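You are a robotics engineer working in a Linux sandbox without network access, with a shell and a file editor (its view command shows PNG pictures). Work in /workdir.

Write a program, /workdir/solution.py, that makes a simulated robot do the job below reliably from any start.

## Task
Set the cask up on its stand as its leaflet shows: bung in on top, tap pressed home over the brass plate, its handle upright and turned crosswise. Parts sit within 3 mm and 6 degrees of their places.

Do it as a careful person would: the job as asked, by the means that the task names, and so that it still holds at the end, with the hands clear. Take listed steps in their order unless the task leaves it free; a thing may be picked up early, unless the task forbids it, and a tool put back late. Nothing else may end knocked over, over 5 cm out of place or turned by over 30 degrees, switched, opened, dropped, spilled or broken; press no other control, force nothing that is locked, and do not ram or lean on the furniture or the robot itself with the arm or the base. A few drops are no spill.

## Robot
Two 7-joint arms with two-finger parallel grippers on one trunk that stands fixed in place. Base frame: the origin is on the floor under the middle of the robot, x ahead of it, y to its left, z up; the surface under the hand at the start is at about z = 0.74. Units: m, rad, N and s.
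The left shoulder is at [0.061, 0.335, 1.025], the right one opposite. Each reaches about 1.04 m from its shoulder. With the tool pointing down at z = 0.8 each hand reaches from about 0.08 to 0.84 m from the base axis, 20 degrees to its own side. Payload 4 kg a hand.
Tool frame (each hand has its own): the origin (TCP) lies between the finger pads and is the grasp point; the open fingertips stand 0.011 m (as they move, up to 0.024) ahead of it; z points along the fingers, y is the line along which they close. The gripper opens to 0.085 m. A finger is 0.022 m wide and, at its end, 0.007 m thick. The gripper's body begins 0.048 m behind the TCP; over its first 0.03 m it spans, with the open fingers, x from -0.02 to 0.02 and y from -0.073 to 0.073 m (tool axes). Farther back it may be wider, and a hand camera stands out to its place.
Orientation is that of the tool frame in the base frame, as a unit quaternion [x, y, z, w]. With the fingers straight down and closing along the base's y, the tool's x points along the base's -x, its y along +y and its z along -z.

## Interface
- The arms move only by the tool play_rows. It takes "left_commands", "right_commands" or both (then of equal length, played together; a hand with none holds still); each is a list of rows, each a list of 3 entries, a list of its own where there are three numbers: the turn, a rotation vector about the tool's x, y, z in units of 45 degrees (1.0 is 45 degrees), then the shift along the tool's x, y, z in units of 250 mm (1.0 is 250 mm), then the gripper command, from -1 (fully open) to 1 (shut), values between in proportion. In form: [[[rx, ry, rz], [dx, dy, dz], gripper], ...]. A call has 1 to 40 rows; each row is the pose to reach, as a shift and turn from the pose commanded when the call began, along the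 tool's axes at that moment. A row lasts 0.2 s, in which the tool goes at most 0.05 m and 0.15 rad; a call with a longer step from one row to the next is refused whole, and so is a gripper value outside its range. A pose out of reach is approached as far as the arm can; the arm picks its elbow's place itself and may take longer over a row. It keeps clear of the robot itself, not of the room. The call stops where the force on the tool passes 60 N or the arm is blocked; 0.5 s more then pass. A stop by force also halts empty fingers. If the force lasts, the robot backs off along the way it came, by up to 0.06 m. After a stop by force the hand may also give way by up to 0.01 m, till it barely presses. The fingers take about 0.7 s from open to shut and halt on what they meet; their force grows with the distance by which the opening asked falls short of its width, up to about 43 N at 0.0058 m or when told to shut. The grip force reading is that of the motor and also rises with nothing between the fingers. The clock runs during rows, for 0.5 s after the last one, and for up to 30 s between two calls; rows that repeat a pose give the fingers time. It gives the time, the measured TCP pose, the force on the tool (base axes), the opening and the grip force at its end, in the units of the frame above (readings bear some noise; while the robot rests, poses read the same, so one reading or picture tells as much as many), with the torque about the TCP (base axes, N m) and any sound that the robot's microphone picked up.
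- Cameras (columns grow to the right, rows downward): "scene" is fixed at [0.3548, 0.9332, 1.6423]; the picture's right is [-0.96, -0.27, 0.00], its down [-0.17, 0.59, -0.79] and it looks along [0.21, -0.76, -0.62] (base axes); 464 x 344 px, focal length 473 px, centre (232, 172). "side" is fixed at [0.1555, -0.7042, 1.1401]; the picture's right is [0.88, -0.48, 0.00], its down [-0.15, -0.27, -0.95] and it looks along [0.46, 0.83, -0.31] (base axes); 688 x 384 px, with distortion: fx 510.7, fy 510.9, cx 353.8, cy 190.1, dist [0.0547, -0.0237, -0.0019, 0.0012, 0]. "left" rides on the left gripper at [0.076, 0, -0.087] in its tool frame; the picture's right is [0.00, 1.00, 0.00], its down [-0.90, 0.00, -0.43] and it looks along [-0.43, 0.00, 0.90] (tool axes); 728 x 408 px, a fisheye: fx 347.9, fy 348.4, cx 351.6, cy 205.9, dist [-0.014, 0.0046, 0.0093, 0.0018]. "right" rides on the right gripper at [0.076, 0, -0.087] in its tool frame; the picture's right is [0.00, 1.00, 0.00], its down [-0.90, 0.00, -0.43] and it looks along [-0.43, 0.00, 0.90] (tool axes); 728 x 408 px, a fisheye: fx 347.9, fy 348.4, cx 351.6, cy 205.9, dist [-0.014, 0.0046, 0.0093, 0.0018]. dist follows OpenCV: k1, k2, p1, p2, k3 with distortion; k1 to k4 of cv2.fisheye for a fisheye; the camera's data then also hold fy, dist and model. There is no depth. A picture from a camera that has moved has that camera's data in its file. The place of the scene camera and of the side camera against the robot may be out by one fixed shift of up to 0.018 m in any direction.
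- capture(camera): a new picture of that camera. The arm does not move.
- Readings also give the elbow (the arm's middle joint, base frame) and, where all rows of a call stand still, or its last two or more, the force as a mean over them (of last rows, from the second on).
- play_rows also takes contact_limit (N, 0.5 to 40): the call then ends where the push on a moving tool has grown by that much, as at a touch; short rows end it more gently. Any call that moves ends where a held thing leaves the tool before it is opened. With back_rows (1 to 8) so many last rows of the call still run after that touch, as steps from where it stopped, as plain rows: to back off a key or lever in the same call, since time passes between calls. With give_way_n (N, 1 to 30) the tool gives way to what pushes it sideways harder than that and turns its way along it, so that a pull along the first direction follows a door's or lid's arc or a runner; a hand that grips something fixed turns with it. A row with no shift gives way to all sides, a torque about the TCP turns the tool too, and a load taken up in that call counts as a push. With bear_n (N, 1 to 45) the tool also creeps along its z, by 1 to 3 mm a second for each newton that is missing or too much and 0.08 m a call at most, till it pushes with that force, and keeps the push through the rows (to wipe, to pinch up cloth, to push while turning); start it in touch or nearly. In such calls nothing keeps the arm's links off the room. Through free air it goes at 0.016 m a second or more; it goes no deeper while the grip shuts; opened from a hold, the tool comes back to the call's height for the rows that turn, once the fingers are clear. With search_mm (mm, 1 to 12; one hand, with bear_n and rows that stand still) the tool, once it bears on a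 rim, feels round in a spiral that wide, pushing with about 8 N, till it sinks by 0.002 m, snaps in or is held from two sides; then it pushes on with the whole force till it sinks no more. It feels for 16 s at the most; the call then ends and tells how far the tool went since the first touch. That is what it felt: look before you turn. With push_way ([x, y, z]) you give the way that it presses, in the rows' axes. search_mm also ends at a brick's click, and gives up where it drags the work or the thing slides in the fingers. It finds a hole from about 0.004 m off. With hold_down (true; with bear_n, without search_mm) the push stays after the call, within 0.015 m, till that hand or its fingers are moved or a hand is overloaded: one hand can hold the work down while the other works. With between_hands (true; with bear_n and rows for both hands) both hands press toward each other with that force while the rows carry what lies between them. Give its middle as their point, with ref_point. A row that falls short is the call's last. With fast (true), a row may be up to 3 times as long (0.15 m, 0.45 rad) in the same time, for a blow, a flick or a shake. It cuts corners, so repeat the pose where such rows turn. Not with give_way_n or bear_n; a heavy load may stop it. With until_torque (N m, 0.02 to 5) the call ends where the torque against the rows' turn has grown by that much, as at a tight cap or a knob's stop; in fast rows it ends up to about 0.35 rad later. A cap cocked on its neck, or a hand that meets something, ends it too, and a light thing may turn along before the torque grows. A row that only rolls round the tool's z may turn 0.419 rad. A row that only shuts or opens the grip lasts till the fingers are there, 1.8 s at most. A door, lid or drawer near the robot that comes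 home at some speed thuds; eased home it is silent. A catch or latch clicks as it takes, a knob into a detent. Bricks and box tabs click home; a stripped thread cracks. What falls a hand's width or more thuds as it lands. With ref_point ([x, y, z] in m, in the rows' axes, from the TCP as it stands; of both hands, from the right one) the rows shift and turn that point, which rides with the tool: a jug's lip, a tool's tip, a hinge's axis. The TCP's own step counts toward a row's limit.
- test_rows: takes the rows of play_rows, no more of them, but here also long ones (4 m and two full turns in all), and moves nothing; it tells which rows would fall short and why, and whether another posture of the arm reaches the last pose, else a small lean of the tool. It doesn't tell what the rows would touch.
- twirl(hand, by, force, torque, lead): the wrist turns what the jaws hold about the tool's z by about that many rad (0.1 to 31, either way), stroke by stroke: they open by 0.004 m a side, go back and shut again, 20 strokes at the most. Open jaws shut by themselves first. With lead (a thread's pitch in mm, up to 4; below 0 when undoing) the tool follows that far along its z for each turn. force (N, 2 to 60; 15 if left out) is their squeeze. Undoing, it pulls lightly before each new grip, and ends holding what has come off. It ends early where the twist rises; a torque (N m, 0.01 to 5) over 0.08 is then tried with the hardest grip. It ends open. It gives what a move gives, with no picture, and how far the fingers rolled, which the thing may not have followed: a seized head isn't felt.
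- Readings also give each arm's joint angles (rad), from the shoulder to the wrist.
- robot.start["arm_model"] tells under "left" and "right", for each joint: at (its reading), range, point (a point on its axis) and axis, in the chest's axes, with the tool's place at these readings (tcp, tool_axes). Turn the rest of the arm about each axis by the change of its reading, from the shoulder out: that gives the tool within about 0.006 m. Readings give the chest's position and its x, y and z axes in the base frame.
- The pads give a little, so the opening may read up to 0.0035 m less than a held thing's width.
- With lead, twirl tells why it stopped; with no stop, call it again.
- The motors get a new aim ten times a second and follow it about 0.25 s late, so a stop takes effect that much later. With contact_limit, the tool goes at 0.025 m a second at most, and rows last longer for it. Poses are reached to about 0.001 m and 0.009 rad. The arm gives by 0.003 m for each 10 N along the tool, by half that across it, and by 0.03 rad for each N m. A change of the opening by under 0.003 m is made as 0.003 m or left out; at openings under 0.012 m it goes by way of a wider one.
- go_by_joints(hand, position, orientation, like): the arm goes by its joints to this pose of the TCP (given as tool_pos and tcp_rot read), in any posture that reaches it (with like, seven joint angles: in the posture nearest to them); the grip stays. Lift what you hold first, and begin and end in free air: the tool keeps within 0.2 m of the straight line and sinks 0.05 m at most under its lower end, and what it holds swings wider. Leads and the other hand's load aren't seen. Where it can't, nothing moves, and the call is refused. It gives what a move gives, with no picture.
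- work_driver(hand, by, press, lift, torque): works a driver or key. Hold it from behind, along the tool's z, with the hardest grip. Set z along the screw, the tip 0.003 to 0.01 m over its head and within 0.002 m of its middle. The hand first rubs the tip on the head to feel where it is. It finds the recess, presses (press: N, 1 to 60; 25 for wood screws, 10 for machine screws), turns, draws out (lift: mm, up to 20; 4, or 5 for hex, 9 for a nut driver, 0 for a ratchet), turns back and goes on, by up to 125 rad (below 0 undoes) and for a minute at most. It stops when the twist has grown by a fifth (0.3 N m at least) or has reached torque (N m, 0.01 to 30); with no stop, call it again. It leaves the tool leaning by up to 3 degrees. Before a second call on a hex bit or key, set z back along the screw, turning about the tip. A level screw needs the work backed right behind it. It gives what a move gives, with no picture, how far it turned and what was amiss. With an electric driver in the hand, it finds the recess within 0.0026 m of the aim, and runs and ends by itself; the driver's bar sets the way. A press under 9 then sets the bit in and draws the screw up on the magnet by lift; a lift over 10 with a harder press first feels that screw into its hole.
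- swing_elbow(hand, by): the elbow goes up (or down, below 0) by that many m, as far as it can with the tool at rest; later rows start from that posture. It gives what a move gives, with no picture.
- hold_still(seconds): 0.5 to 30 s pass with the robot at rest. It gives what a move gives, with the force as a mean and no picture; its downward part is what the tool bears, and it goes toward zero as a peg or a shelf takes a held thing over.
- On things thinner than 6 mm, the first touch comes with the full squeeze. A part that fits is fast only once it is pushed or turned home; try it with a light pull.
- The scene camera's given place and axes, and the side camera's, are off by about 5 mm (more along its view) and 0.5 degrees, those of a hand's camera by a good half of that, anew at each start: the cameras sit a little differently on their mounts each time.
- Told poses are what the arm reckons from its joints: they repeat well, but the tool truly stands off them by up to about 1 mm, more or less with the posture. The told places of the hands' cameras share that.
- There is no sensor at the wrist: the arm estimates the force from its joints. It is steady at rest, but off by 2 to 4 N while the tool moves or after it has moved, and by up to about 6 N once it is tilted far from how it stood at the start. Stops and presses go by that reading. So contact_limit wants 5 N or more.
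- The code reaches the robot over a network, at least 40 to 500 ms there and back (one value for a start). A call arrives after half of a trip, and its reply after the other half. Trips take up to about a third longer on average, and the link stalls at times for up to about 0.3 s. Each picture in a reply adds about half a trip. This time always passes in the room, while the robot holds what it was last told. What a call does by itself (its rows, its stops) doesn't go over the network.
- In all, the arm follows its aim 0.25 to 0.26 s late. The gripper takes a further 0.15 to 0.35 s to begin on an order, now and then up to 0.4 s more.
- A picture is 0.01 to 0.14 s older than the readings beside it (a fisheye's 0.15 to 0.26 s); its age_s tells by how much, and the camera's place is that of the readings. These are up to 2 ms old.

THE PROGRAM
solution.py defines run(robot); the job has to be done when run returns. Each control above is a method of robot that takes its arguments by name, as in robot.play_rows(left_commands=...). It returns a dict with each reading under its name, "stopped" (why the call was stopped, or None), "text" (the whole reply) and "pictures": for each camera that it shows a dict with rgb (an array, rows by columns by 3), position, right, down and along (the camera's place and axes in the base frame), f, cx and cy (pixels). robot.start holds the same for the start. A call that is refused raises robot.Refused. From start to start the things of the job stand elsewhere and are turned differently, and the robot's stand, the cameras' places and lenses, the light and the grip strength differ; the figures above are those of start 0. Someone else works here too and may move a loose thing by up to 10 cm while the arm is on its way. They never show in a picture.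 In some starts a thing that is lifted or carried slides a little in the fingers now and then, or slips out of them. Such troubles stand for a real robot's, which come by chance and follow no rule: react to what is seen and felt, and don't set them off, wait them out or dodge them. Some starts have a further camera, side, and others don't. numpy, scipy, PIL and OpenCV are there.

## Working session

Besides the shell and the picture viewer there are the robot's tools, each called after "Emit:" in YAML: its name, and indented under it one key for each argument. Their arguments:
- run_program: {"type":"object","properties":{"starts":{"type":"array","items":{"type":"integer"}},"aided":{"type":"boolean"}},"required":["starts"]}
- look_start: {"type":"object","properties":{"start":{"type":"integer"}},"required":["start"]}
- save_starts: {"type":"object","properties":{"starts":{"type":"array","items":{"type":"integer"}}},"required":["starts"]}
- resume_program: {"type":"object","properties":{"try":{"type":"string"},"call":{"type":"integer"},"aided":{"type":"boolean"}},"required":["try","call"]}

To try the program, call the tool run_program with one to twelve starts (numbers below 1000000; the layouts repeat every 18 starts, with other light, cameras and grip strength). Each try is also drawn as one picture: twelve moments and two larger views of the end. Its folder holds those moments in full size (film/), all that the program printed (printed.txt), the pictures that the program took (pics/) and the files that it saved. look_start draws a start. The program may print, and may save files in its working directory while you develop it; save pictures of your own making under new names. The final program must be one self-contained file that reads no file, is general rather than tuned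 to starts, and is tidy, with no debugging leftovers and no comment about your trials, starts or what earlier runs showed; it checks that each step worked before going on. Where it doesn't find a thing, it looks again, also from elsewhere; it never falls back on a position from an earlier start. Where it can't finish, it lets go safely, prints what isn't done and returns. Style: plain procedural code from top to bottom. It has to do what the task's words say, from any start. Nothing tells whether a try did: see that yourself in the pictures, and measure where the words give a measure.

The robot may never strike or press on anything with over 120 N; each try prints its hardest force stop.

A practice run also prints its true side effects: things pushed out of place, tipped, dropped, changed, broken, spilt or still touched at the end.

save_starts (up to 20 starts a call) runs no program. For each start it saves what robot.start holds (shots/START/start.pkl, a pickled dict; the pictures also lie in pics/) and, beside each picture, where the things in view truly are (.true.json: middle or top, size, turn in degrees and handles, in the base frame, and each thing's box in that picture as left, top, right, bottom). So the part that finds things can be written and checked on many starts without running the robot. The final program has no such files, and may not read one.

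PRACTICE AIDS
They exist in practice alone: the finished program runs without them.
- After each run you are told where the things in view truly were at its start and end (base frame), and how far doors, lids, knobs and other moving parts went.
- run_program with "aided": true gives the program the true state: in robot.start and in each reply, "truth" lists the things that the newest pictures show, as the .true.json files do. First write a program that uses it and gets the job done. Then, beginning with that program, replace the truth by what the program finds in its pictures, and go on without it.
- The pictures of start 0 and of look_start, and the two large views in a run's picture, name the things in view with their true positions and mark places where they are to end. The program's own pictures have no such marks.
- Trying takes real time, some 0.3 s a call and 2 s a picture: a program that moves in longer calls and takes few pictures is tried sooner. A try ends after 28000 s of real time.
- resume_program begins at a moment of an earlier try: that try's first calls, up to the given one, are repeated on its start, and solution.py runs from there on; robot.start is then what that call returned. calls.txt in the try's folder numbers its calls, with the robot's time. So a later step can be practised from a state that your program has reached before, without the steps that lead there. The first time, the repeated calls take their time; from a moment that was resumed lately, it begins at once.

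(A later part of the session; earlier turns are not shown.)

```bash
cd /workdir; wc -l src/*.py; cat src/i_fit.py
```

```text
  100 src/a_geom.py
  230 src/b_shapes.py
  153 src/c_vision.py
  204 src/d_search.py
  177 src/e_motion.py
  102 src/f_room.py
  109 src/g_find.py
  254 src/h_grasp.py
  339 src/i_fit.py
  150 src/j_cask.py
  117 src/k_main.py
 1935 total


# ---------------------------------------------------------------- fitting a part

# the points round its aim at which a part is tried in its hole, in mm
PROBES = [(0, 0), (0, 0)] + [(r * np.cos(a), r * np.sin(a)) for r, n in ((0.6, 6), (1.2, 6), (1.8, 8))
                             for a in np.arange(n) * 2 * np.pi / n]
# how a part is felt in: from what depth it is surely in its hole, the lag allowed, the aim past its place
FEEL = {'cradle': (0.0065, 0.004, 0.006), 'tap': (0.0095, 0.004, 0.006),
        'handle': (0.012, 0.0018, -0.0005), 'bung': (0.0045, 0.003, 0.002)}
RIM = 0.076    # the opening at which both fingers meet the cask's rim


def seat(name):
    """A part's place. The tap belongs level, even where the cask has rolled a little."""
    host, place = STEPS[name]
    return world[host] @ turn(X, -roll(world[host]) if name == 'tap' else 0) @ place


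def misfit(name):
    """How far a part is from its place, in m and degrees."""
    if name == 'bung':
        cosine = world[name][:3, 2] @ seat(name)[:3, 2]
        return apart(world[name], seat(name))[0], np.degrees(np.arccos(np.clip(cosine, -1, 1)))
    return min((apart(world[name] @ twin, seat(name)) for twin in TWINS[kind(name)]), key=lambda off: off[1])


def is_seated(name):
    """Whether a part sits well within what is allowed; the cask is judged where the other parts join it."""
    off, angle = misfit(name)
    if name in snapped:
        return is_engaged(name)
    if name == 'cask':
        joints = vec((-0.088, 0, 0), (0, 0, 0.054), (0, 0, 0))
        off = np.linalg.norm(apply(world[name], joints) - apply(seat(name), joints), axis=1).max()
    if name == 'bung':
        off = max(off, world[name][2, 3] - seat(name)[2, 3] + 0.0012)
    ease = min(4, setbacks.count(name))
    return off < 0.002 + 0.00015 * ease and angle < 3.5 + 0.3 * ease


def is_engaged(name):
    """Whether a part sticks in its hole, wholly or in part."""
    axis, depth = ENTRY[kind(name)]
    offset = apply(inverse(seat(name)), world[name][:3, 3])
    return (-0.004 < -offset @ axis < depth - 0.002 and np.linalg.norm(np.cross(offset, axis)) < 0.004
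            and world[name][:3, :3] @ axis @ (seat(name)[:3, :3] @ axis) > 0.97)


def awaits_press(name):
    """Whether the tap or the bung sticks in its hole, turned as it should be, and is still to be pressed."""
    if name in done or not is_engaged(name):
        return False
    turned = abs((roll(inverse(seat(name)) @ world[name]) + 90) % 180 - 90)
    return name == 'bung' or name in snapped or turned < 2.2 + 0.4 * min(4, setbacks.count(name))


def measure_in_place(views, name):
    """Measures a part that should be in its hole; it cannot be deeper in than its place."""
    world[name], axis = seat(name), ENTRY[kind(name)][0]
    about = np.abs(axis) * (name in ('tap', 'handle'))
    confirm(views, name, np.diag(np.r_[0.0007 + 0.0025 * np.abs(axis), 0.015 + 0.09 * about]))
    beyond = apply(inverse(seat(name)), world[name][:3, 3]) @ axis
    world[name] = shift(-max(0, beyond) * seat(name)[:3, :3] @ axis) @ world[name]


def tick_off(name):
    done[name] = inverse(world[STEPS[name][0]]) @ world[name]


def check_seat(name):
    """Ticks a part's step off if it sits right, and takes it back if not."""
    tick_off(name)
    if not is_seated(name):
        del done[name]
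        raise Trouble('the %s does not sit right' % name)


def inspect():
    """Looks at the cask from three sides, and takes back the step of a part that is off."""
    views = look_round(world['cask'][:3, 3] - 0.04 * world['cask'][:3, 0], 0.24)
    confirm(views, 'plinth', loose(2, 0.5, 0.1, 1))
    confirm(views, 'cask', loose(3, 0.5, 2, 1))
    fitted = [name for name in ('tap', 'handle', 'bung') if name in done]
    for name in fitted:
        measure_in_place(views, name)
    for name in fitted + ['cask']:
        check_seat(name)


def entering(hand, twin, out, aside=(0, 0)):
    """The tool pose at which the held part is that far out of its place, and aside (mm) of its line."""
    name, grasp, _ = held[hand]
    axis = ENTRY[kind(name)][0]
    offset = -out * axis + (aside[0] * Y + aside[1] * np.cross(axis, Y)) / 1000
    return seat(name) @ shift(offset) @ twin @ inverse(grasp)


def overlooking(hand, pose):
    """A pose above and beside the given one, from which the fingers do not hide what lies under that."""
    forward = -unit(pose[:3, 0] * (1, 1, 0))
    return shift(0.06 * forward + 0.035 * SIDE[hand] * np.cross(Z, forward) + 0.08 * Z) @ pose


def stand_by(hand):
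    """Brings the other hand to where it sees the held part from the side. Returns whether it got there."""
    helper, target = other(hand), world[held[hand][0]][:3, 3]
    across = (wrist_yaw(hand, aim[hand]) * SIDE[helper] + 45) % 180 - 45
    asked[helper] = 0.02
    for yaw, tilt, away in product((np.clip(across, 5, 95), 50), (30, 20), (0.2, 0.24)):
        pose = turn(Z, yaw * SIDE[helper]) @ turn(X, -tilt * SIDE[helper]) @ DOWN
        sight = unit(vec(-0.25, -0.7 * SIDE[helper], 1))
        pose = placed(pose, target - apply(pose, vec(0.076, 0, -0.087) + away * sight))
        if room_for(helper, pose) > 0.015:
            way = route(helper, aim[helper], pose)
            if reachable(helper, way):
                move(helper, *way)
                return True
    return False


def side_view(hand, host):
    """A picture by the other hand, its place corrected so that it shows the host where this hand saw it."""
    view, known = look(other(hand)), world[host]
    seen = refit([view], host, loose(2, 2, 0.05, 0.05))
    view['told'] = shift(known[:3, 3] - world[host][:3, 3]) @ view['told']
    world[host] = known
    return [view] if seen else []


def line_up(hand, twin):
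    """Brings the held part before its hole and measures both, each from two places."""
    name = held[hand][0]
    host, depth = STEPS[name][0], ENTRY[kind(name)][1]
    travel(hand, overlooking(hand, entering(hand, twin, depth + 0.014)), pace=0.025)
    views = [look(hand)]
    confirm(views, host, loose(3, 1, 1, 2))
    check_grip(hand, views)
    near = entering(hand, twin, depth + 0.014)
    move(hand, placed(near, (*near[:2, 3], aim[hand][2, 3])), near, pace=0.015)
    beside = stand_by(hand)
    views.append(look(hand))
    confirm(views, host, loose(2, 1.5, 1, 1))
    check_grip(hand, views[1:] + (side_view(hand, host) if beside else []))
    if snugness(entering(hand, twin, 0), width(hand) + 0.004, [name]) == np.inf:
        raise Trouble('the %s has slid too far in the fingers' % name)


def feel_in(hand, twin, probes):
    """Tries the held part in its hole at one point after another. Returns whether it went in."""
    name = held[hand][0]
    (axis, depth), (sure, lag, past) = ENTRY[kind(name)], FEEL[kind(name)]
    way = seat(name)[:3, :3] @ axis
    for aside in probes:
        start = entering(hand, twin, depth + 0.003, aside)
        move(hand, start, pace=0.005)
        settle(hand, start, 0.00025)
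        if advance(hand, way, 0.003 + depth + past, lag) > 0.003 + sure:
            return True
        move(hand, shift(-0.002 * way) @ start, pace=0.005)
    return False


def back_stop(hand, push=0):
    """Sets a hand's open fingers behind the cask's far rim, braced for that push."""
    frame = level(world['cask']) @ shift(0.075, 0, 0)
    way, asked[hand] = frame[:3, 0], RIM
    for tilt, lean in product((35, 45, 25, 55), (8, 4, 0)):
        pose = frame @ turn(X, -tilt * SIDE[hand]) @ turn(Y, lean) @ DOWN @ shift(-0.011, 0, -0.014)
        behind = shift(0.012 * way) @ pose
        above = route(hand, aim[hand], behind @ shift(0, 0, -0.07))
        if reachable(hand, above + [shift(0.003 * way) @ behind, pose]):
            move(hand, *above)
            move(hand, behind, pace=0.015)
            if push:
                brace(hand, push * way)
            move(hand, shift(0.004 * way) @ pose, pace=0.008)
            advance(hand, -way, 0.005, 0.002)
            return
    raise Trouble('the %s hand cannot get behind the cask' % hand)


def withdraw(helper):
    """Takes the hand away from behind the cask, its fingers first drawn in off the rim."""
    jaws(helper, RIM - 0.016)
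    move(helper, shift(0.012 * world['cask'][:3, 0]) @ tool(helper), pace=0.006)
    move(helper, aim[helper] @ shift(0, 0, -0.07))
    park(helper)


def insert(hand, twin):
    """Brings the held part into its hole, with the other hand behind the cask if it is the tap."""
    name = held[hand][0]
    snapped.discard(name)
    lift(hand)
    for probes in (PROBES[:4], PROBES[:8], PROBES[8:14], PROBES[14:]):
        line_up(hand, twin)
        if name == 'tap':
            back_stop(other(hand))
        if feel_in(hand, twin, probes):
            return
        if name == 'tap':
            withdraw(other(hand))
        park(other(hand))
        move(hand, entering(hand, twin, ENTRY[kind(name)][1] + 0.014), pace=0.01)
    raise Trouble('the %s does not go into its hole' % name)


def set_right(hand, twin):
    """Turns a held part that is in its hole already to its place, and feels it home."""
    name = held[hand][0]
    axis = ENTRY[kind(name)][0]
    way = seat(name)[:3, :3] @ axis
    if name == 'tap':
        back_stop(other(hand))
    twist = difference(world[name], seat(name) @ twin)
    turned = nudged(world[name], np.r_[0, 0, 0, (twist[3:] @ way) * way]) @ inverse(held[hand][1])
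    drive({hand: [nudged(aim[hand], difference(tool(hand), turned))]}, pace=0.005)
    _, lag, past = FEEL[name]
    advance(hand, way, max(0.001, twist[:3] @ way + past), lag)


def fit_part(name):
    """Takes a part and puts it into its place, or sets it right where it is in its hole already."""
    host, engaged = STEPS[name][0], name in ('tap', 'handle') and is_engaged(name)
    goals = [seat(name) @ twin for twin in TWINS[kind(name)]]
    if engaged:
        goals = [min(goals, key=lambda goal: apart(goal, world[name])[1])]
    plan = choose_grasp(name, goals, 90 if kind(name) == 'cradle' else 5)
    if not plan and engaged:
        doubted.update((host, name))
        raise Trouble('there is no way to take the %s' % name)
    if not plan:
        set_aside(name)
        return
    hand, twin = plan[0], inverse(seat(name)) @ plan[4]
    pick(name, *plan[:4])
    (set_right if engaged else insert)(hand, twin)
    drive({hand: [tool(hand)]}, pace=0.003)
    if name == 'tap':
        withdraw(other(hand))
    park(other(hand))
    views = [let_go(hand)]
    move(hand, shift(0, 0, 0.03) @ aim[hand], overlooking(hand, shift(0, 0, -0.04) @ aim[hand]), pace=0.025)
    views.append(look(hand))
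    for thing in ['plinth'] + ['cask'] * ('cask' in done) + ['tap'] * (name == 'handle'):
        confirm(views, thing, loose(2, 0.5, 0.1 if thing == 'plinth' else 2, 1))
    measure_in_place(views, name)
    if name not in PRESSED:
        check_seat(name)
    elif not awaits_press(name):
        raise Trouble('the %s is not well in its hole' % name)


# ---------------------------------------------------------------- pressing home

def onward(hand, anchor, way, step):
    """The next aim of a pressing hand: a step further along the way, and back toward the anchor's line."""
    twist = 0.7 * difference(tool(hand), anchor)
    twist[:3] += (step - twist[:3] @ way) * way
    return nudged(aim[hand], twist)


def close_in(anchors, step):
    """Moves both hands a step toward each other, and together toward the cask's place. Returns how far off it was."""
    way = level(world['cask'])[:3, 0]
    off = (apply(seat('cask'), -0.0168 * X) - (tool('left')[:3, 3] + tool('right')[:3, 3]) / 2) @ way
    drive({hand: [onward(hand, anchors[hand], way, np.clip(0.6 * off, -0.001, 0.001) - step * side)]
           for hand, side in SIDE.items()}, pace=0.001)
    return abs(off)


def squeeze_tap():
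    """Closes both hands in on the tap and the cask till the tap snaps or they can no more, and eases off."""
    way = level(world['cask'])[:3, 0]
    anchors = {hand: tool(hand) for hand in SIDE}
    for step in range(26):
        yielding = close_in(anchors, 0.002) > 0.004 and step > 8
        slipped = (tool('left')[:3, 3] - tool('right')[:3, 3]) @ way < 0.195
        if 'tap' in snapped or now['stopped'] or yielding or slipped or squeeze() > 48:
            break
    drive({hand: [shift(-0.002 * side * way) @ tool(hand)] for hand, side in SIDE.items()}, pace=0.003)
    for _ in range(0 if slipped else 8):
        if close_in(anchors, 0) < 0.001:
            break
    drive({hand: [tool(hand)] for hand in SIDE}, pace=0.003)


def reach_for_tap():
    """Brings the right hand's shut fingers before the tap's end. Returns the pose in which they would touch it."""
    frame = placed(level(world['cask']), apply(world['tap'], -0.029 * X))
    asked['right'] = 0
    for spin, tilt in product((180, 0), np.roll((45, 35, 55), -(setbacks.count('tap') // 2))):
        pose = frame @ turn(X, tilt) @ DOWN @ shift(0.011, 0, -0.008) @ turn(Z, spin)
        before = shift(-0.012 * frame[:3, 0]) @ pose
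        above = route('right', aim['right'], before @ shift(0, 0, -0.06))
        if reachable('right', above + [before, pose]):
            move('right', *above)
            move('right', before, pace=0.015)
            brace('right', -45 * frame[:3, 0])
            return pose
    raise Trouble('the right hand cannot get before the tap')


def press_tap():
    """Presses the tap home with the right hand's shut fingers while the left holds the cask against it."""
    way = level(world['cask'])[:3, 0]
    doubted.update(('cask', 'tap'))
    pose = reach_for_tap()
    back_stop('left', 45)
    settle('right', shift(-0.004 * way) @ pose, 0.0005)
    advance('right', way, 0.012, 0.003)
    squeeze_tap()
    move('right', shift(-0.012 * way) @ tool('right'), pace=0.006)
    withdraw('left')
    move('right', aim['right'] @ shift(0, 0, -0.07))
    park('right')
    world['cask'] = placed(world['cask'], seat('cask')[:3, 3])
    if 'tap' not in snapped and setbacks.count('tap') < 6:
        raise Trouble('the tap has not snapped home')
    doubted.difference_update(('cask', 'tap'))


def press_bung():
    """Presses the bung home with a hand's shut fingers."""
    hand = min(SIDE, key=lambda h: apart(aim[h], world['bung'])[0])
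    top = apply(world['bung'], 0.0148 * Z)
    pose = shift(top + finger_reach(0) * Z) @ turn(Z, 20 * SIDE[hand]) @ DOWN
    asked[hand] = 0
    park(other(hand))
    travel(hand, shift(0, 0, 0.03) @ pose)
    move(hand, shift(0, 0, 0.004) @ pose, pace=0.01)
    anchor, enough = tool(hand), force(hand)[2] + (44 if 'bung' in setbacks else 32)
    for _ in range(18):
        if not drive({hand: [onward(hand, anchor, -Z, 0.003)]}, pace=0.0015) or force(hand)[2] > enough:
            break
    move(hand, tool(hand), shift(0, 0, 0.04) @ pose, pace=0.006)
    world['bung'] = seat('bung')
    tick_off('bung')
```

```bash
cd /workdir; cat src/a_geom.py src/j_cask.py src/k_main.py
```

```text
"""Sets the counter cask up as its leaflet shows: cradles, cask, tap, handle, bung.

Every part is found in the hand cameras' pictures by fitting its outline. Poses are 4 x 4
matrices in the base frame; a part's own frame has its origin in the middle of its box and
its axes as they lie in the finished assembly (x from the tap toward the far head, z up).
"""
from contextlib import suppress
from functools import cache
import heapq
from itertools import product

import cv2
import numpy as np
from scipy.linalg import block_diag
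from scipy.spatial.transform import Rotation

X, Y, Z = np.eye(3)
TABLE = 0.74
WIDE = 0.085
SIDE = {'right': -1, 'left': 1}
POSTURE = np.array([-0.53, 0.25, -0.52, 1.55, 0.12, 1.36, 1.92])    # the joint angles of an arm that waits

robot = None    # the robot's interface
now = {}        # its latest readings
aim = {}        # the pose last asked of each hand
asked = {}      # the opening last asked of each gripper
bias = {}       # the shift that makes each arm's readings agree with the right arm's
mount = {}      # the correction of each hand camera's told place
world = {}      # the pose of every part found so far
held = {}       # hand -> (part, the part's pose in the tool frame, its width between the pads)
done = {}       # the parts that are in place, each with its pose on what bears it
snapped = set()  # the parts that were heard to snap home
doubted = set()  # the parts that have to be looked for again
setbacks = []   # for each trouble, the step that was due
chance = np.random.default_rng(0)


# ---------------------------------------------------------------- poses

def vec(*values):
    return np.array(values, float)


def unit(v):
    return v / (np.linalg.norm(v, axis=-1, keepdims=True) + 1e-12)


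def shift(*offset):
    pose = np.eye(4)
    pose[:3, 3] = np.ravel(offset)
    return pose


def turn(axis, degrees):
    pose = np.eye(4)
    pose[:3, :3] = Rotation.from_rotvec(np.radians(degrees) * axis).as_matrix()
    return pose


def inverse(pose):
    return np.linalg.inv(pose)


def apply(pose, points):
    return points @ pose[:3, :3].T + pose[:3, 3]


def placed(pose, position):
    """The same orientation at another position."""
    pose = pose.copy()
    pose[:3, 3] = position
    return pose


def nudged(pose, twist):
    """The pose shifted by twist[:3] and turned about its origin by twist[3:] (base axes)."""
    pose = pose.copy()
    pose[:3, :3] = Rotation.from_rotvec(twist[3:]).as_matrix() @ pose[:3, :3]
    pose[:3, 3] += twist[:3]
    return pose


def difference(a, b):
    """The twist that takes pose a to pose b."""
    return np.r_[b[:3, 3] - a[:3, 3], Rotation.from_matrix(b[:3, :3] @ a[:3, :3].T).as_rotvec()]


def apart(a, b):
    """How far two poses are apart, in m and degrees."""
    twist = difference(a, b)
    return np.linalg.norm(twist[:3]), np.degrees(np.linalg.norm(twist[3:]))


def heading(pose):
    return np.degrees(np.arctan2(pose[1, 0], pose[0, 0]))


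DOWN = turn(Y, 180)




# ---------------------------------------------------------------- carrying the cask

def level(pose):
    """The cask's pose without its roll."""
    return placed(turn(Z, heading(pose)), pose[:3, 3])


def roll(pose):
    return np.degrees(np.arctan2(pose[2, 1], pose[2, 2]))


def cupping(frame, away):
    """The poses of both hands under the cask's flanks, that far from its axis."""
    return {hand: frame @ shift(0, side * away, -0.006) @ turn(X, -37 * side) @ turn(Z, 90 * side) @ DOWN
            for hand, side in SIDE.items()}


def shifted(change, poses):
    return {hand: change @ pose for hand, pose in poses.items()}


def move_both(*stages, pace=0.04):
    """Moves both hands in step. Where the cask slips between them, they press again and go on."""
    for _ in range(5):
        pressing = {hand: aim[hand][:3, 3] - tool(hand)[:3, 3] for hand in SIDE}
        if drive({hand: [stage[hand] for stage in stages] for hand in SIDE}, pace):
            return
        stopped, slipped = now['stopped'], lost_touch()
        drive({hand: [shift(pressing[hand]) @ aim[hand]] for hand in SIDE}, 0.005)
        if not slipped:
            break
    raise Trouble('the arms were stopped: %s' % stopped)


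def squeeze():
    """How hard the hands press toward each other."""
    return (force('left') - force('right')) @ unit(tool('left')[:3, 3] - tool('right')[:3, 3]) / 2


def even_out(frame, tighter=0.0):
    """Corrects both aims till the hands stand evenly about the frame, or closes them in by tighter."""
    across = frame[:3, 1]
    errors = {hand: pose[:3, 3] - tool(hand)[:3, 3] for hand, pose in cupping(frame, 0).items()}
    common = 0 if tighter else (errors['left'] + errors['right']) @ across / 2
    move_both({hand: shift(errors[hand] + (common - side * tighter - errors[hand] @ across) * across) @ aim[hand]
               for hand, side in SIDE.items()}, pace=0.003)


def cupping_frame():
    """The lowest frame in which both hands have room under the cask; None after clearing a part away."""
    spin = np.clip(roll(world['cask']) / 2, -18, 18) if misfit('cask')[0] < 0.015 else 0
    options = []
    for higher, along in product((0, 0.005), (0, 0.004, -0.004)):
        frame = level(world['cask']) @ turn(X, spin) @ shift(along, 0, higher)
        rooms = [gaps(shift(0, 0, up) @ pose, 0.036, ['cask'])
                 for pose in cupping(frame, 0.081).values() for up in (0, 0.03)]
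        for name in STEPS:
            if name not in done and min(room.get(name, 1) for room in rooms) < 0.004:
                set_aside(name)
                return None
        options.append((min(0.002, *[gap for room in rooms for gap in room.values()]) - 0.1 * higher - 0.1 * abs(along), frame))
    return max(options, key=lambda option: option[0])[1]


def cup_cask(frame):
    """Takes the cask between both hands. Returns the frame in which they hold it."""
    asked.update(left=0.036, right=0.036)
    planned = world['cask']
    above = shifted(shift(0, 0, 0.08), cupping(frame, 0.085))
    ways = {hand: route(hand, aim[hand], above[hand]) for hand in SIDE}
    if not all(reachable(hand, ways[hand] + [cupping(frame, 0.06)[hand]]) for hand in SIDE):
        raise Trouble('the cask lies beyond the reach of a hand')
    move_both(*[{hand: ways[hand][k] for hand in SIDE} for k in range(len(ways['left']))])
    views = [look(hand) for hand in SIDE]
    confirm(views, 'cask', loose(3, 1, 5, 3))
    for view in views:
        check_neighbours(view, 'cask')
    if apart(level(planned), level(world['cask']))[0] > 0.005:
        raise Trouble('the cask lies a little otherwise than planned')
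    frame, planned = level(world['cask']) @ inverse(level(planned)) @ frame, world['cask']
    move_both(shifted(shift(0, 0, 0.05), cupping(frame, 0.083)), cupping(frame, 0.081), pace=0.02)
    confirm([look(hand) for hand in SIDE], 'cask', loose(1, 0.5, 0.1, 0.3))
    if apart(planned, world['cask'])[0] > 0.004:
        raise Trouble('the cask has moved')
    idle = squeeze()
    move_both(cupping(frame, 0.073), pace=0.003)
    for _ in range(9):
        even_out(frame, 0.003)
        if squeeze() - idle > 14:
            return frame
    doubted.add('cask')
    raise Trouble('the hands did not meet the cask')


def bear(frame, change, pace=0.007):
    """Moves the cask and the frame in which the hands hold it. Returns the new frame and pictures from there."""
    move_both(shifted(change, aim), pace=pace)
    even_out(change @ frame)
    world['cask'] = change @ world['cask']
    views = [look(hand) for hand in SIDE]
    refit(views, 'cask', loose(3, 4, 2, 2))
    if squeeze() < 6:
        doubted.add('cask')
        raise Trouble('the cask has slipped out of the hands')
    return change @ frame, views


def toward_seat(frame, gap):
    """The change that brings the borne cask that high over its place, rolled upright as far as the hands can."""
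    spin = np.clip(roll(frame) - roll(world['cask']), -18, 18) - roll(frame)
    return shift(0, 0, gap) @ level(seat('cask')) @ turn(X, spin) @ inverse(level(world['cask']))


def lay_down():
    """Lowers the cask till the hands no longer bear it, and takes them away."""
    middle = world['cask'][:3, 3]
    floor = seat('cask')[2, 3] if misfit('cask')[0] < 0.05 else ground(middle[None])[0] + RESTS['cask'][0][1]
    borne = force('left')[2] + force('right')[2]
    for _ in np.arange(floor - 0.003, middle[2], 0.002):
        move_both(shifted(shift(0, 0, -0.002), aim), pace=0.002)
        if force('left')[2] + force('right')[2] - borne > 7:
            break
    world['cask'] = placed(world['cask'], (*middle[:2], floor))
    across = unit((tool('left')[:3, 3] - tool('right')[:3, 3]) * (1, 1, 0))
    for away in (0.0005, 0.011):
        move_both({hand: shift(side * away * across) @ tool(hand) for hand, side in SIDE.items()}, pace=0.004)
    move_both({hand: shift(0.004 * side * across + 0.07 * Z) @ aim[hand] for hand, side in SIDE.items()}, pace=0.02)


def carry_cask():
    """Lifts the cask with both hands and lays it into the cradles, bung hole up."""
    frame = cupping_frame()
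    if frame is None:
        return
    gap = 0.036 if misfit('cask')[0] > 0.015 else 0.008
    frame = cup_cask(frame)
    try:
        frame, views = bear(frame, shift(0, 0, seat('cask')[2, 3] + gap - world['cask'][2, 3]))
        for gap in (gap, 0.007, 0.004):
            frame, views = bear(frame, toward_seat(frame, gap), 0.007 if gap > 0.01 else 0.004)
            refit(views, 'plinth', loose(3, 0.5, 0.1, 1))
    finally:
        if squeeze() > 6:
            lay_down()
    views = [look(hand) for hand in SIDE]
    confirm(views, 'cask', loose(2, 1, 4, 1))
    confirm(views, 'plinth', loose(2, 0.5, 0.1, 1))
    check_seat('cask')


# ---------------------------------------------------------------- the job

def back_off():
    """Frees both hands from whatever they were doing. A part stays held only where it hangs free."""
    for hand in SIDE:
        if hand in held:
            name, _, span = held[hand]
            jaws(hand, 0)
            if abs(width(hand) - span) > 0.004 or is_engaged(name):
                doubted.add(held.pop(hand)[0])
        if hand not in held and asked[hand] == 0:
            jaws(hand, min(WIDE, width(hand) + 0.009))
        elif asked[hand] == RIM:
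            jaws(hand, RIM - 0.016)
        if tool(hand)[2, 3] < 0.95:
            drive({hand: [tool(hand) @ shift(0, 0, -0.04)]}, pace=0.01)


def find_in_place(views, name):
    """Looks for a part in its place, where it may stand out or be turned. Returns whether it is there."""
    axis, outs = (X, np.arange(-0.04, 0.041, 0.008)) if name == 'cask' else (ENTRY[kind(name)][0], (0, 0.008))
    best = 0, world[name]
    for out, angle in product(outs, range(0, 180, 20) if name in ('tap', 'handle') else (0,)):
        world[name] = seat(name) @ shift(-out * axis) @ turn(axis, angle)
        best = max(best, (fit(views, {name: loose(2, 3, 4, 6)}, (9, 6, 4, 2, 2))[name], world[name]),
                   key=lambda result: result[0])
    world[name] = best[1]
    return refit(views, name, loose(1, 1, 3, 2), 0.7)


def review(name):
    """Finds a part again whose place is in doubt: in its place, where it was, or elsewhere."""
    if name not in world:
        find(name)
        return
    last = world[name]
    views = look_round(vec(*last[:2, 3], min(last[2, 3], 0.8)), 0.28)
    if name in STEPS and np.linalg.norm(last[:3, 3] - seat(name)[:3, 3]) < 0.08:
        for host in ('plinth', 'cask', 'tap'):
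            if host != name and (host == 'plinth' or host in done):
                refit(views, host, loose(5, 1, 0.1 if host == 'plinth' else 3, 3))
        if find_in_place(views, name):
            if not is_seated(name):
                done.pop(name, None)
            return
    world[name] = last
    done.pop(name, None)
    if not refit(views, name, loose(3, 1, 2, 4), 0.72):
        find(name, views, last[:3, 3])


def next_step():
    """Does what is due. Returns whether the whole job was seen to be done."""
    for hand in SIDE:
        if hand not in held:
            park(hand)
    if 'leaflet' not in world:
        survey()
    for name, (host, _) in STEPS.items():
        if name in done and name != 'cask':
            world[name] = world[host] @ done[name]
    for name in sorted(doubted):
        review(name)
        doubted.discard(name)
    for hand in list(held):
        put_away(hand)
    waiting = [name for name in STEPS if name not in done]
    strays = [name for name in waiting[1:] if name != 'cask' and not is_engaged(name)
              and ground(world[name][None, :3, 3])[0] > TABLE + 0.02]
    if strays:
        set_aside(strays[0])
    elif not waiting:
        inspect()
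        return True
    elif awaits_press('tap'):
        if 'tap' not in snapped:
            press_tap()
        tick_off('tap')
        inspect()
    elif awaits_press('bung'):
        press_bung()
    elif waiting[0] == 'cask':
        carry_cask()
    else:
        fit_part(waiting[0])
    return False


def run(interface):
    global robot
    robot = interface
    note(robot.start)
    for hand in SIDE:
        bias[hand], mount[hand], asked[hand] = np.zeros(3), np.eye(4), WIDE
        aim[hand] = tool(hand)
    finished = False
    for _ in range(50):
        try:
            finished = next_step()
        except (Trouble, robot.Refused) as trouble:
            print('Trying again:', trouble)
            setbacks.append(due())
            back_off()
        if finished or setbacks.count(due()) > 9:
            break
    for action, hand in [(put_away, hand) for hand in held] + [(park, hand) for hand in SIDE]:
        try:
            action(hand)
        except (Trouble, robot.Refused) as trouble:
            print(trouble)
            back_off()
    left_over = [name for name in STEPS if name not in done] + ['last check'] * (not finished)
    if 'tap' in done and 'tap' not in snapped:
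        left_over.append('pressing the tap till it snaps')
    print('Not done: ' + ', '.join(left_over) if left_over else 'The cask is set up.')
```

```bash
cd /workdir; cat src/e_motion.py src/f_room.py
```

```text
# ---------------------------------------------------------------- moving

class Trouble(Exception):
    """A step did not go as it should."""


def note(reply):
    """Takes over a reply's readings; held parts ride with their hand."""
    now.update(reply)
    if 'out of reach' in reply['text']:
        now['stopped'] = now['stopped'] or 'a pose is out of reach'
    if 'tap' in world and 'snap' in reply['text']:
        snapped.add('tap')
    for hand, (name, grasp, _) in held.items():
        world[name] = tool(hand) @ grasp


def tool(hand):
    pose = shift(bias[hand] + now[hand + '_tool_pos'])
    pose[:3, :3] = Rotation.from_quat(now[hand + '_tcp_rot']).as_matrix()
    return pose


def force(hand):
    return vec(*now[hand + '_wrist_force'])


def width(hand):
    return now[hand + '_width']


def shoulder(hand):
    return vec(0.06, 0.335 * SIDE[hand], 1.025)


def wrist_yaw(hand, poses):
    """The yaw of tool poses, counted within the range of that wrist."""
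    yaw = np.degrees(np.arctan2(-poses[..., 1, 0] - poses[..., 0, 1], poses[..., 1, 1] - poses[..., 0, 0]))
    return (yaw - 115 * SIDE[hand] + 180) % 360 + 115 * SIDE[hand] - 180


def wrist_angles(hand, pose):
    """A tool pose's yaw, and its lean as a rotation vector."""
    yaw = wrist_yaw(hand, pose)
    return yaw, Rotation.from_matrix((pose @ DOWN @ turn(Z, -yaw))[:3, :3]).as_rotvec()


def between(hand, a, b, share):
    (yaw_a, lean_a), (yaw_b, lean_b) = wrist_angles(hand, a), wrist_angles(hand, b)
    upright = placed(turn(Z, yaw_a + share * (yaw_b - yaw_a)) @ DOWN, a[:3, 3])
    return nudged(upright, np.r_[share * (b[:3, 3] - a[:3, 3]), lean_a + share * (lean_b - lean_a)])


def stretch(hand, a, b, pace):
    """How many rows it takes from a to b, at pace m a row."""
    (yaw_a, lean_a), (yaw_b, lean_b) = wrist_angles(hand, a), wrist_angles(hand, b)
    angle = np.radians(abs(yaw_b - yaw_a)) + np.linalg.norm(lean_b - lean_a)
    return int(np.ceil(max(apart(a, b)[0] / pace, angle / min(0.14, 7 * pace)) - 1e-6))


def as_rows(start, poses, opening):
    twists = [difference(np.eye(4), inverse(start) @ pose) for pose in poses]
    jaws = float(np.clip(1 - 2 * opening / WIDE, -1, 1))
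    return [[(t[3:] / (np.pi / 4)).tolist(), (t[:3] / 0.25).tolist(), jaws] for t in twists]


def drive(ways, pace=0.04, rest=0):
    """Takes each hand's aim through its list of poses, both in step. Returns whether nothing stopped it."""
    rows = {hand: [] for hand in ways}
    for leg in range(max(map(len, ways.values()))):
        ends = {hand: (([aim[hand]] + way)[leg], way[leg]) for hand, way in ways.items()}
        count = max(stretch(hand, a, b, pace) for hand, (a, b) in ends.items())
        for hand, (a, b) in ends.items():
            rows[hand] += [between(hand, a, b, (k + 1) / count) for k in range(count)]
    rows = {hand: poses + ways[hand][-1:] * max(rest, not poses) for hand, poses in rows.items()}
    for first in range(0, max(map(len, rows.values())), 40):
        note(robot.play_rows(**{hand + '_commands': as_rows(aim[hand], poses[first:first + 40], asked[hand])
                                for hand, poses in rows.items()}))
        if now['stopped']:
            aim.update({hand: tool(hand) for hand in SIDE})
            return False
        aim.update({hand: poses[first:first + 40][-1] for hand, poses in rows.items()})
    return True


def lost_touch():
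    """Whether the last stop came from a hand that holds no part and only lost touch with something."""
    return any('(%s hand): the held thing' % hand in now['stopped'] for hand in SIDE if hand not in held)


def move(hand, *poses, pace=0.04):
    """Moves a hand through free air and checks that it arrives."""
    if not (drive({hand: list(poses)}, pace) or lost_touch() and drive({hand: list(poses)}, pace)):
        raise Trouble('the %s arm was stopped: %s' % (hand, now['stopped']))
    off, angle = apart(tool(hand), poses[-1])
    if off > 0.006 or angle > 4:
        raise Trouble('the %s hand did not reach its pose' % hand)


def settle(hand, pose, within=0.0003, tries=4):
    """Corrects a hand's aim till the hand is measured at the pose."""
    for _ in range(tries):
        off, angle = apart(tool(hand), pose)
        if off < within and angle < 600 * within:
            break
        if not drive({hand: [nudged(aim[hand], difference(tool(hand), pose))]}, pace=0.005):
            raise Trouble('the %s arm was stopped: %s' % (hand, now['stopped']))


def jaws(hand, opening):
    asked[hand] = opening
    drive({hand: [aim[hand]]}, rest=4)


def reachable(hand, poses):
    """Whether the arm can follow these poses from where it is."""
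    legs = [(a, b, stretch(hand, a, b, 0.04)) for a, b in zip([aim[hand]] + poses, poses)]
    share, rows = min(1, (39 - len(legs)) / (1 + sum(count for _, _, count in legs))), []
    for a, b, count in legs:
        rows += [between(hand, a, b, part) for part in np.linspace(0, 1, 2 + int(share * count))[1:]]
    try:
        reply = robot.test_rows(**{hand + '_commands': as_rows(aim[hand], rows, asked[hand])})
    except robot.Refused:
        return False
    return 'fall short' not in reply['text']


def look(hand):
    note(robot.hold_still(seconds=0.5))
    picture = robot.capture(camera=hand)['pictures'][hand]
    return make_view(hand, picture, {h: (shift(-bias[h]) @ tool(h), width(h)) for h in SIDE})


def viewpoint(target, yaw, lean, away):
    """The tool pose from which its camera sees the target in the upper middle of the picture."""
    pose = turn(Z, yaw) @ turn(Y, -lean) @ DOWN
    return placed(pose, target - apply(pose, vec(0.076, 0, -0.087) + away * vec(-0.33, 0, 0.944)))


def arm_axes(hand, angles):
    """For these joint angles: a point on each joint's axis, the axes, and the TCP (about the chest)."""
    model, pose, points, axes = robot.start['arm_model'][hand], np.eye(4), [], []
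    for point, axis, change in zip(np.array(model['point']), unit(np.array(model['axis'])), angles - model['at']):
        points.append(apply(pose, point))
        axes.append(pose[:3, :3] @ axis)
        pose = pose @ shift(point) @ turn(axis, np.degrees(change)) @ shift(-point)
    return np.array(points), np.array(axes), apply(pose, vec(*model['tcp']))


def swings(hand, push):
    """For the heights to which the elbow can swing: the load of that push on the wrist's weak joints, and the rise."""
    low, high = np.array(robot.start['arm_model'][hand]['range']).T
    start = vec(*now[hand + '_joint angles'])
    height = arm_axes(hand, start)[0][3, 2]
    for sense in (1, -1):
        angles = start
        for _ in range(120):
            points, axes, tcp = arm_axes(hand, angles)
            margin = min(*(angles - low), *(high - angles))
            if margin < -0.03 or points[3, 2] < -0.05:
                break
            speeds = np.cross(axes, tcp - points)
            torques = speeds @ push + np.cross(axes, (tcp + points[5]) / 2 - points) @ (-12 * Z)
            yield max(7.5, *np.abs(torques[4:6])) + 10 * max(0, 0.2 - margin), points[3, 2] - height
            swing = np.linalg.svd(np.c_[speeds, axes].T)[2][-1]
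            rate = swing[:3] @ np.cross(axes[:3], points[3] - points[:3])[:, 2]
            angles = angles + 0.02 * sense * np.sign(rate) * swing


def brace(hand, push):
    """Swings the elbow to where the wrist's two weak joints share that push on the fingers best."""
    for _ in range(2):
        _, rise = min(swings(hand, push), key=lambda swing: swing[0] + abs(swing[1]))
        if abs(rise) > 0.004:
            note(robot.swing_elbow(hand=hand, by=float(rise)))


# ---------------------------------------------------------------- keeping clear

@cache
def hand_points(millimetres):
    """Points on the surface of a hand with that opening."""
    points = []
    for middle, half in hand_boxes(millimetres / 1000):
        step = 0.005 if max(half) < 0.02 else 0.016
        lattice = np.stack(np.meshgrid(*[np.linspace(-1, 1, 2 + int(2 * h / step)) for h in half]), -1).reshape(-1, 3)
        points.append(middle + lattice[np.abs(lattice).max(1) > 0.999] * half)
    return np.vstack(points)


def gaps(pose, opening, ignore=(), load=None):
    """The room between a hand at this pose (with a load: its name and grasp) and each thing."""
    points = hand_points(round(opening * 1000))
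    if load:
        points = np.vstack([points, apply(load[1], EDGES[kind(load[0])][:, :3])])
    points = apply(pose, points)
    room = {'table': points[:, 2].min() - TABLE}
    for name, place in world.items():
        if name not in ignore:
            near = points[points[:, 2] < 0.81] if name in ('board', 'plinth') else points
            if SIZE[kind(name)] < 0.1:
                near = points[np.linalg.norm(points - place[:3, 3], axis=1) < SIZE[kind(name)] + 0.03]
            room[name] = distance(name, apply(inverse(place), near)).min() if len(near) else 0.03
    return room


def tightness(*rooms):
    """A cost for passing close to things; infinite where the hand would touch one."""
    least = [min(room.get(name, 1) for room in rooms) for name in set().union(*rooms)]
    return np.inf if min(least) < 0.001 else sum(3 * max(0, 1 - gap / 0.007) ** 2 for gap in least)


def room_for(hand, pose):
    """The least room between a hand at this pose, with what it holds, and the things or the other hand."""
    load = held.get(hand)
    opening = width(hand) if load else max(width(hand), asked[hand])
    room = list(gaps(pose, opening, load[:1] if load else (), load).values())
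    if apart(pose, tool(other(hand)))[0] < 0.35:
        points = apply(inverse(tool(other(hand))) @ pose, hand_points(round(opening * 1000)))
        room += [box_distance(points, *solid).min() for solid in hand_boxes(width(other(hand)))]
    return min(room)


def ascent(hand, pose, height):
    """Two poses that lead from a pose up to that height: straight up, then inward where the arm is too short."""
    arm = apply(pose, -0.31 * Z) - shoulder(hand)
    reach, out, rise = max(0.72, np.linalg.norm(arm)), np.linalg.norm(arm[:2]), max(0, height - pose[2, 3])
    straight = np.clip(np.sqrt(max(0, reach ** 2 - out ** 2)) - arm[2], 0, rise)
    inward = max(0, out - np.sqrt(max(0, reach ** 2 - (arm[2] + rise) ** 2)))
    return [shift(0, 0, straight) @ pose, shift(*(-inward * unit(arm[:2])), rise) @ pose]


def route(hand, start, end):
    """The lowest way from start to end that rises, crosses clear of everything and comes down."""
    top = max(start[2, 3], end[2, 3])
    for height in np.arange(top, max(top, 1.0) + 0.01, 0.02):
        up, down = ascent(hand, start, height), ascent(hand, end, height)[::-1]
        count = 1 + stretch(hand, up[1], down[0], 0.025)
        if all(room_for(hand, between(hand, up[1], down[0], k / count)) > 0.014 for k in range(count + 1)):
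            break
    return up + down + [end]


def travel(hand, end, pace=0.04):
    """Takes a hand over the parts to a pose, by another posture of the arm if need be."""
    way = route(hand, aim[hand], end)
    if not reachable(hand, way):
        park(hand)
        way = route(hand, aim[hand], end)
        if not reachable(hand, way):
            raise Trouble('the %s hand cannot get where it is needed' % hand)
    move(hand, *way, pace=pace)


def park(hand):
    """Takes a hand out of the way, and its arm into the posture from which it has the most freedom."""
    pose = shift(0.45, 0.05 + 0.38 * SIDE[hand], 1.06) @ turn(Z, 70 * SIDE[hand]) @ DOWN
    for _ in range(6):
        if apart(aim[hand], pose)[0] < 0.01 or drive({hand: route(hand, aim[hand], pose)}):
            break
        if 'out of reach' not in now['stopped'] and not lost_touch():
            raise Trouble('the %s arm was stopped: %s' % (hand, now['stopped']))
        if tool(hand)[2, 3] > 0.98:
            break
        drive({hand: [placed(between(hand, aim[hand], pose, 0.15), aim[hand][:3, 3])]})
    astray = apart(aim[hand], pose)[0] > 0.01 or np.abs(now[hand + '_joint angles'] - POSTURE).max() > 0.45
    if astray and tool(hand)[2, 3] > 0.98:
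        with suppress(robot.Refused):
            note(robot.go_by_joints(hand=hand, position=(pose[:3, 3] - bias[hand]).tolist(), like=POSTURE.tolist(),
                                    orientation=Rotation.from_matrix(pose[:3, :3]).as_quat().tolist()))
            aim[hand] = tool(hand) if now['stopped'] else pose
    if apart(tool(hand), pose)[0] > 0.02:
        raise Trouble('the %s hand cannot get out of the way' % hand)


def other(hand):
    return 'left' if hand == 'right' else 'right'
```

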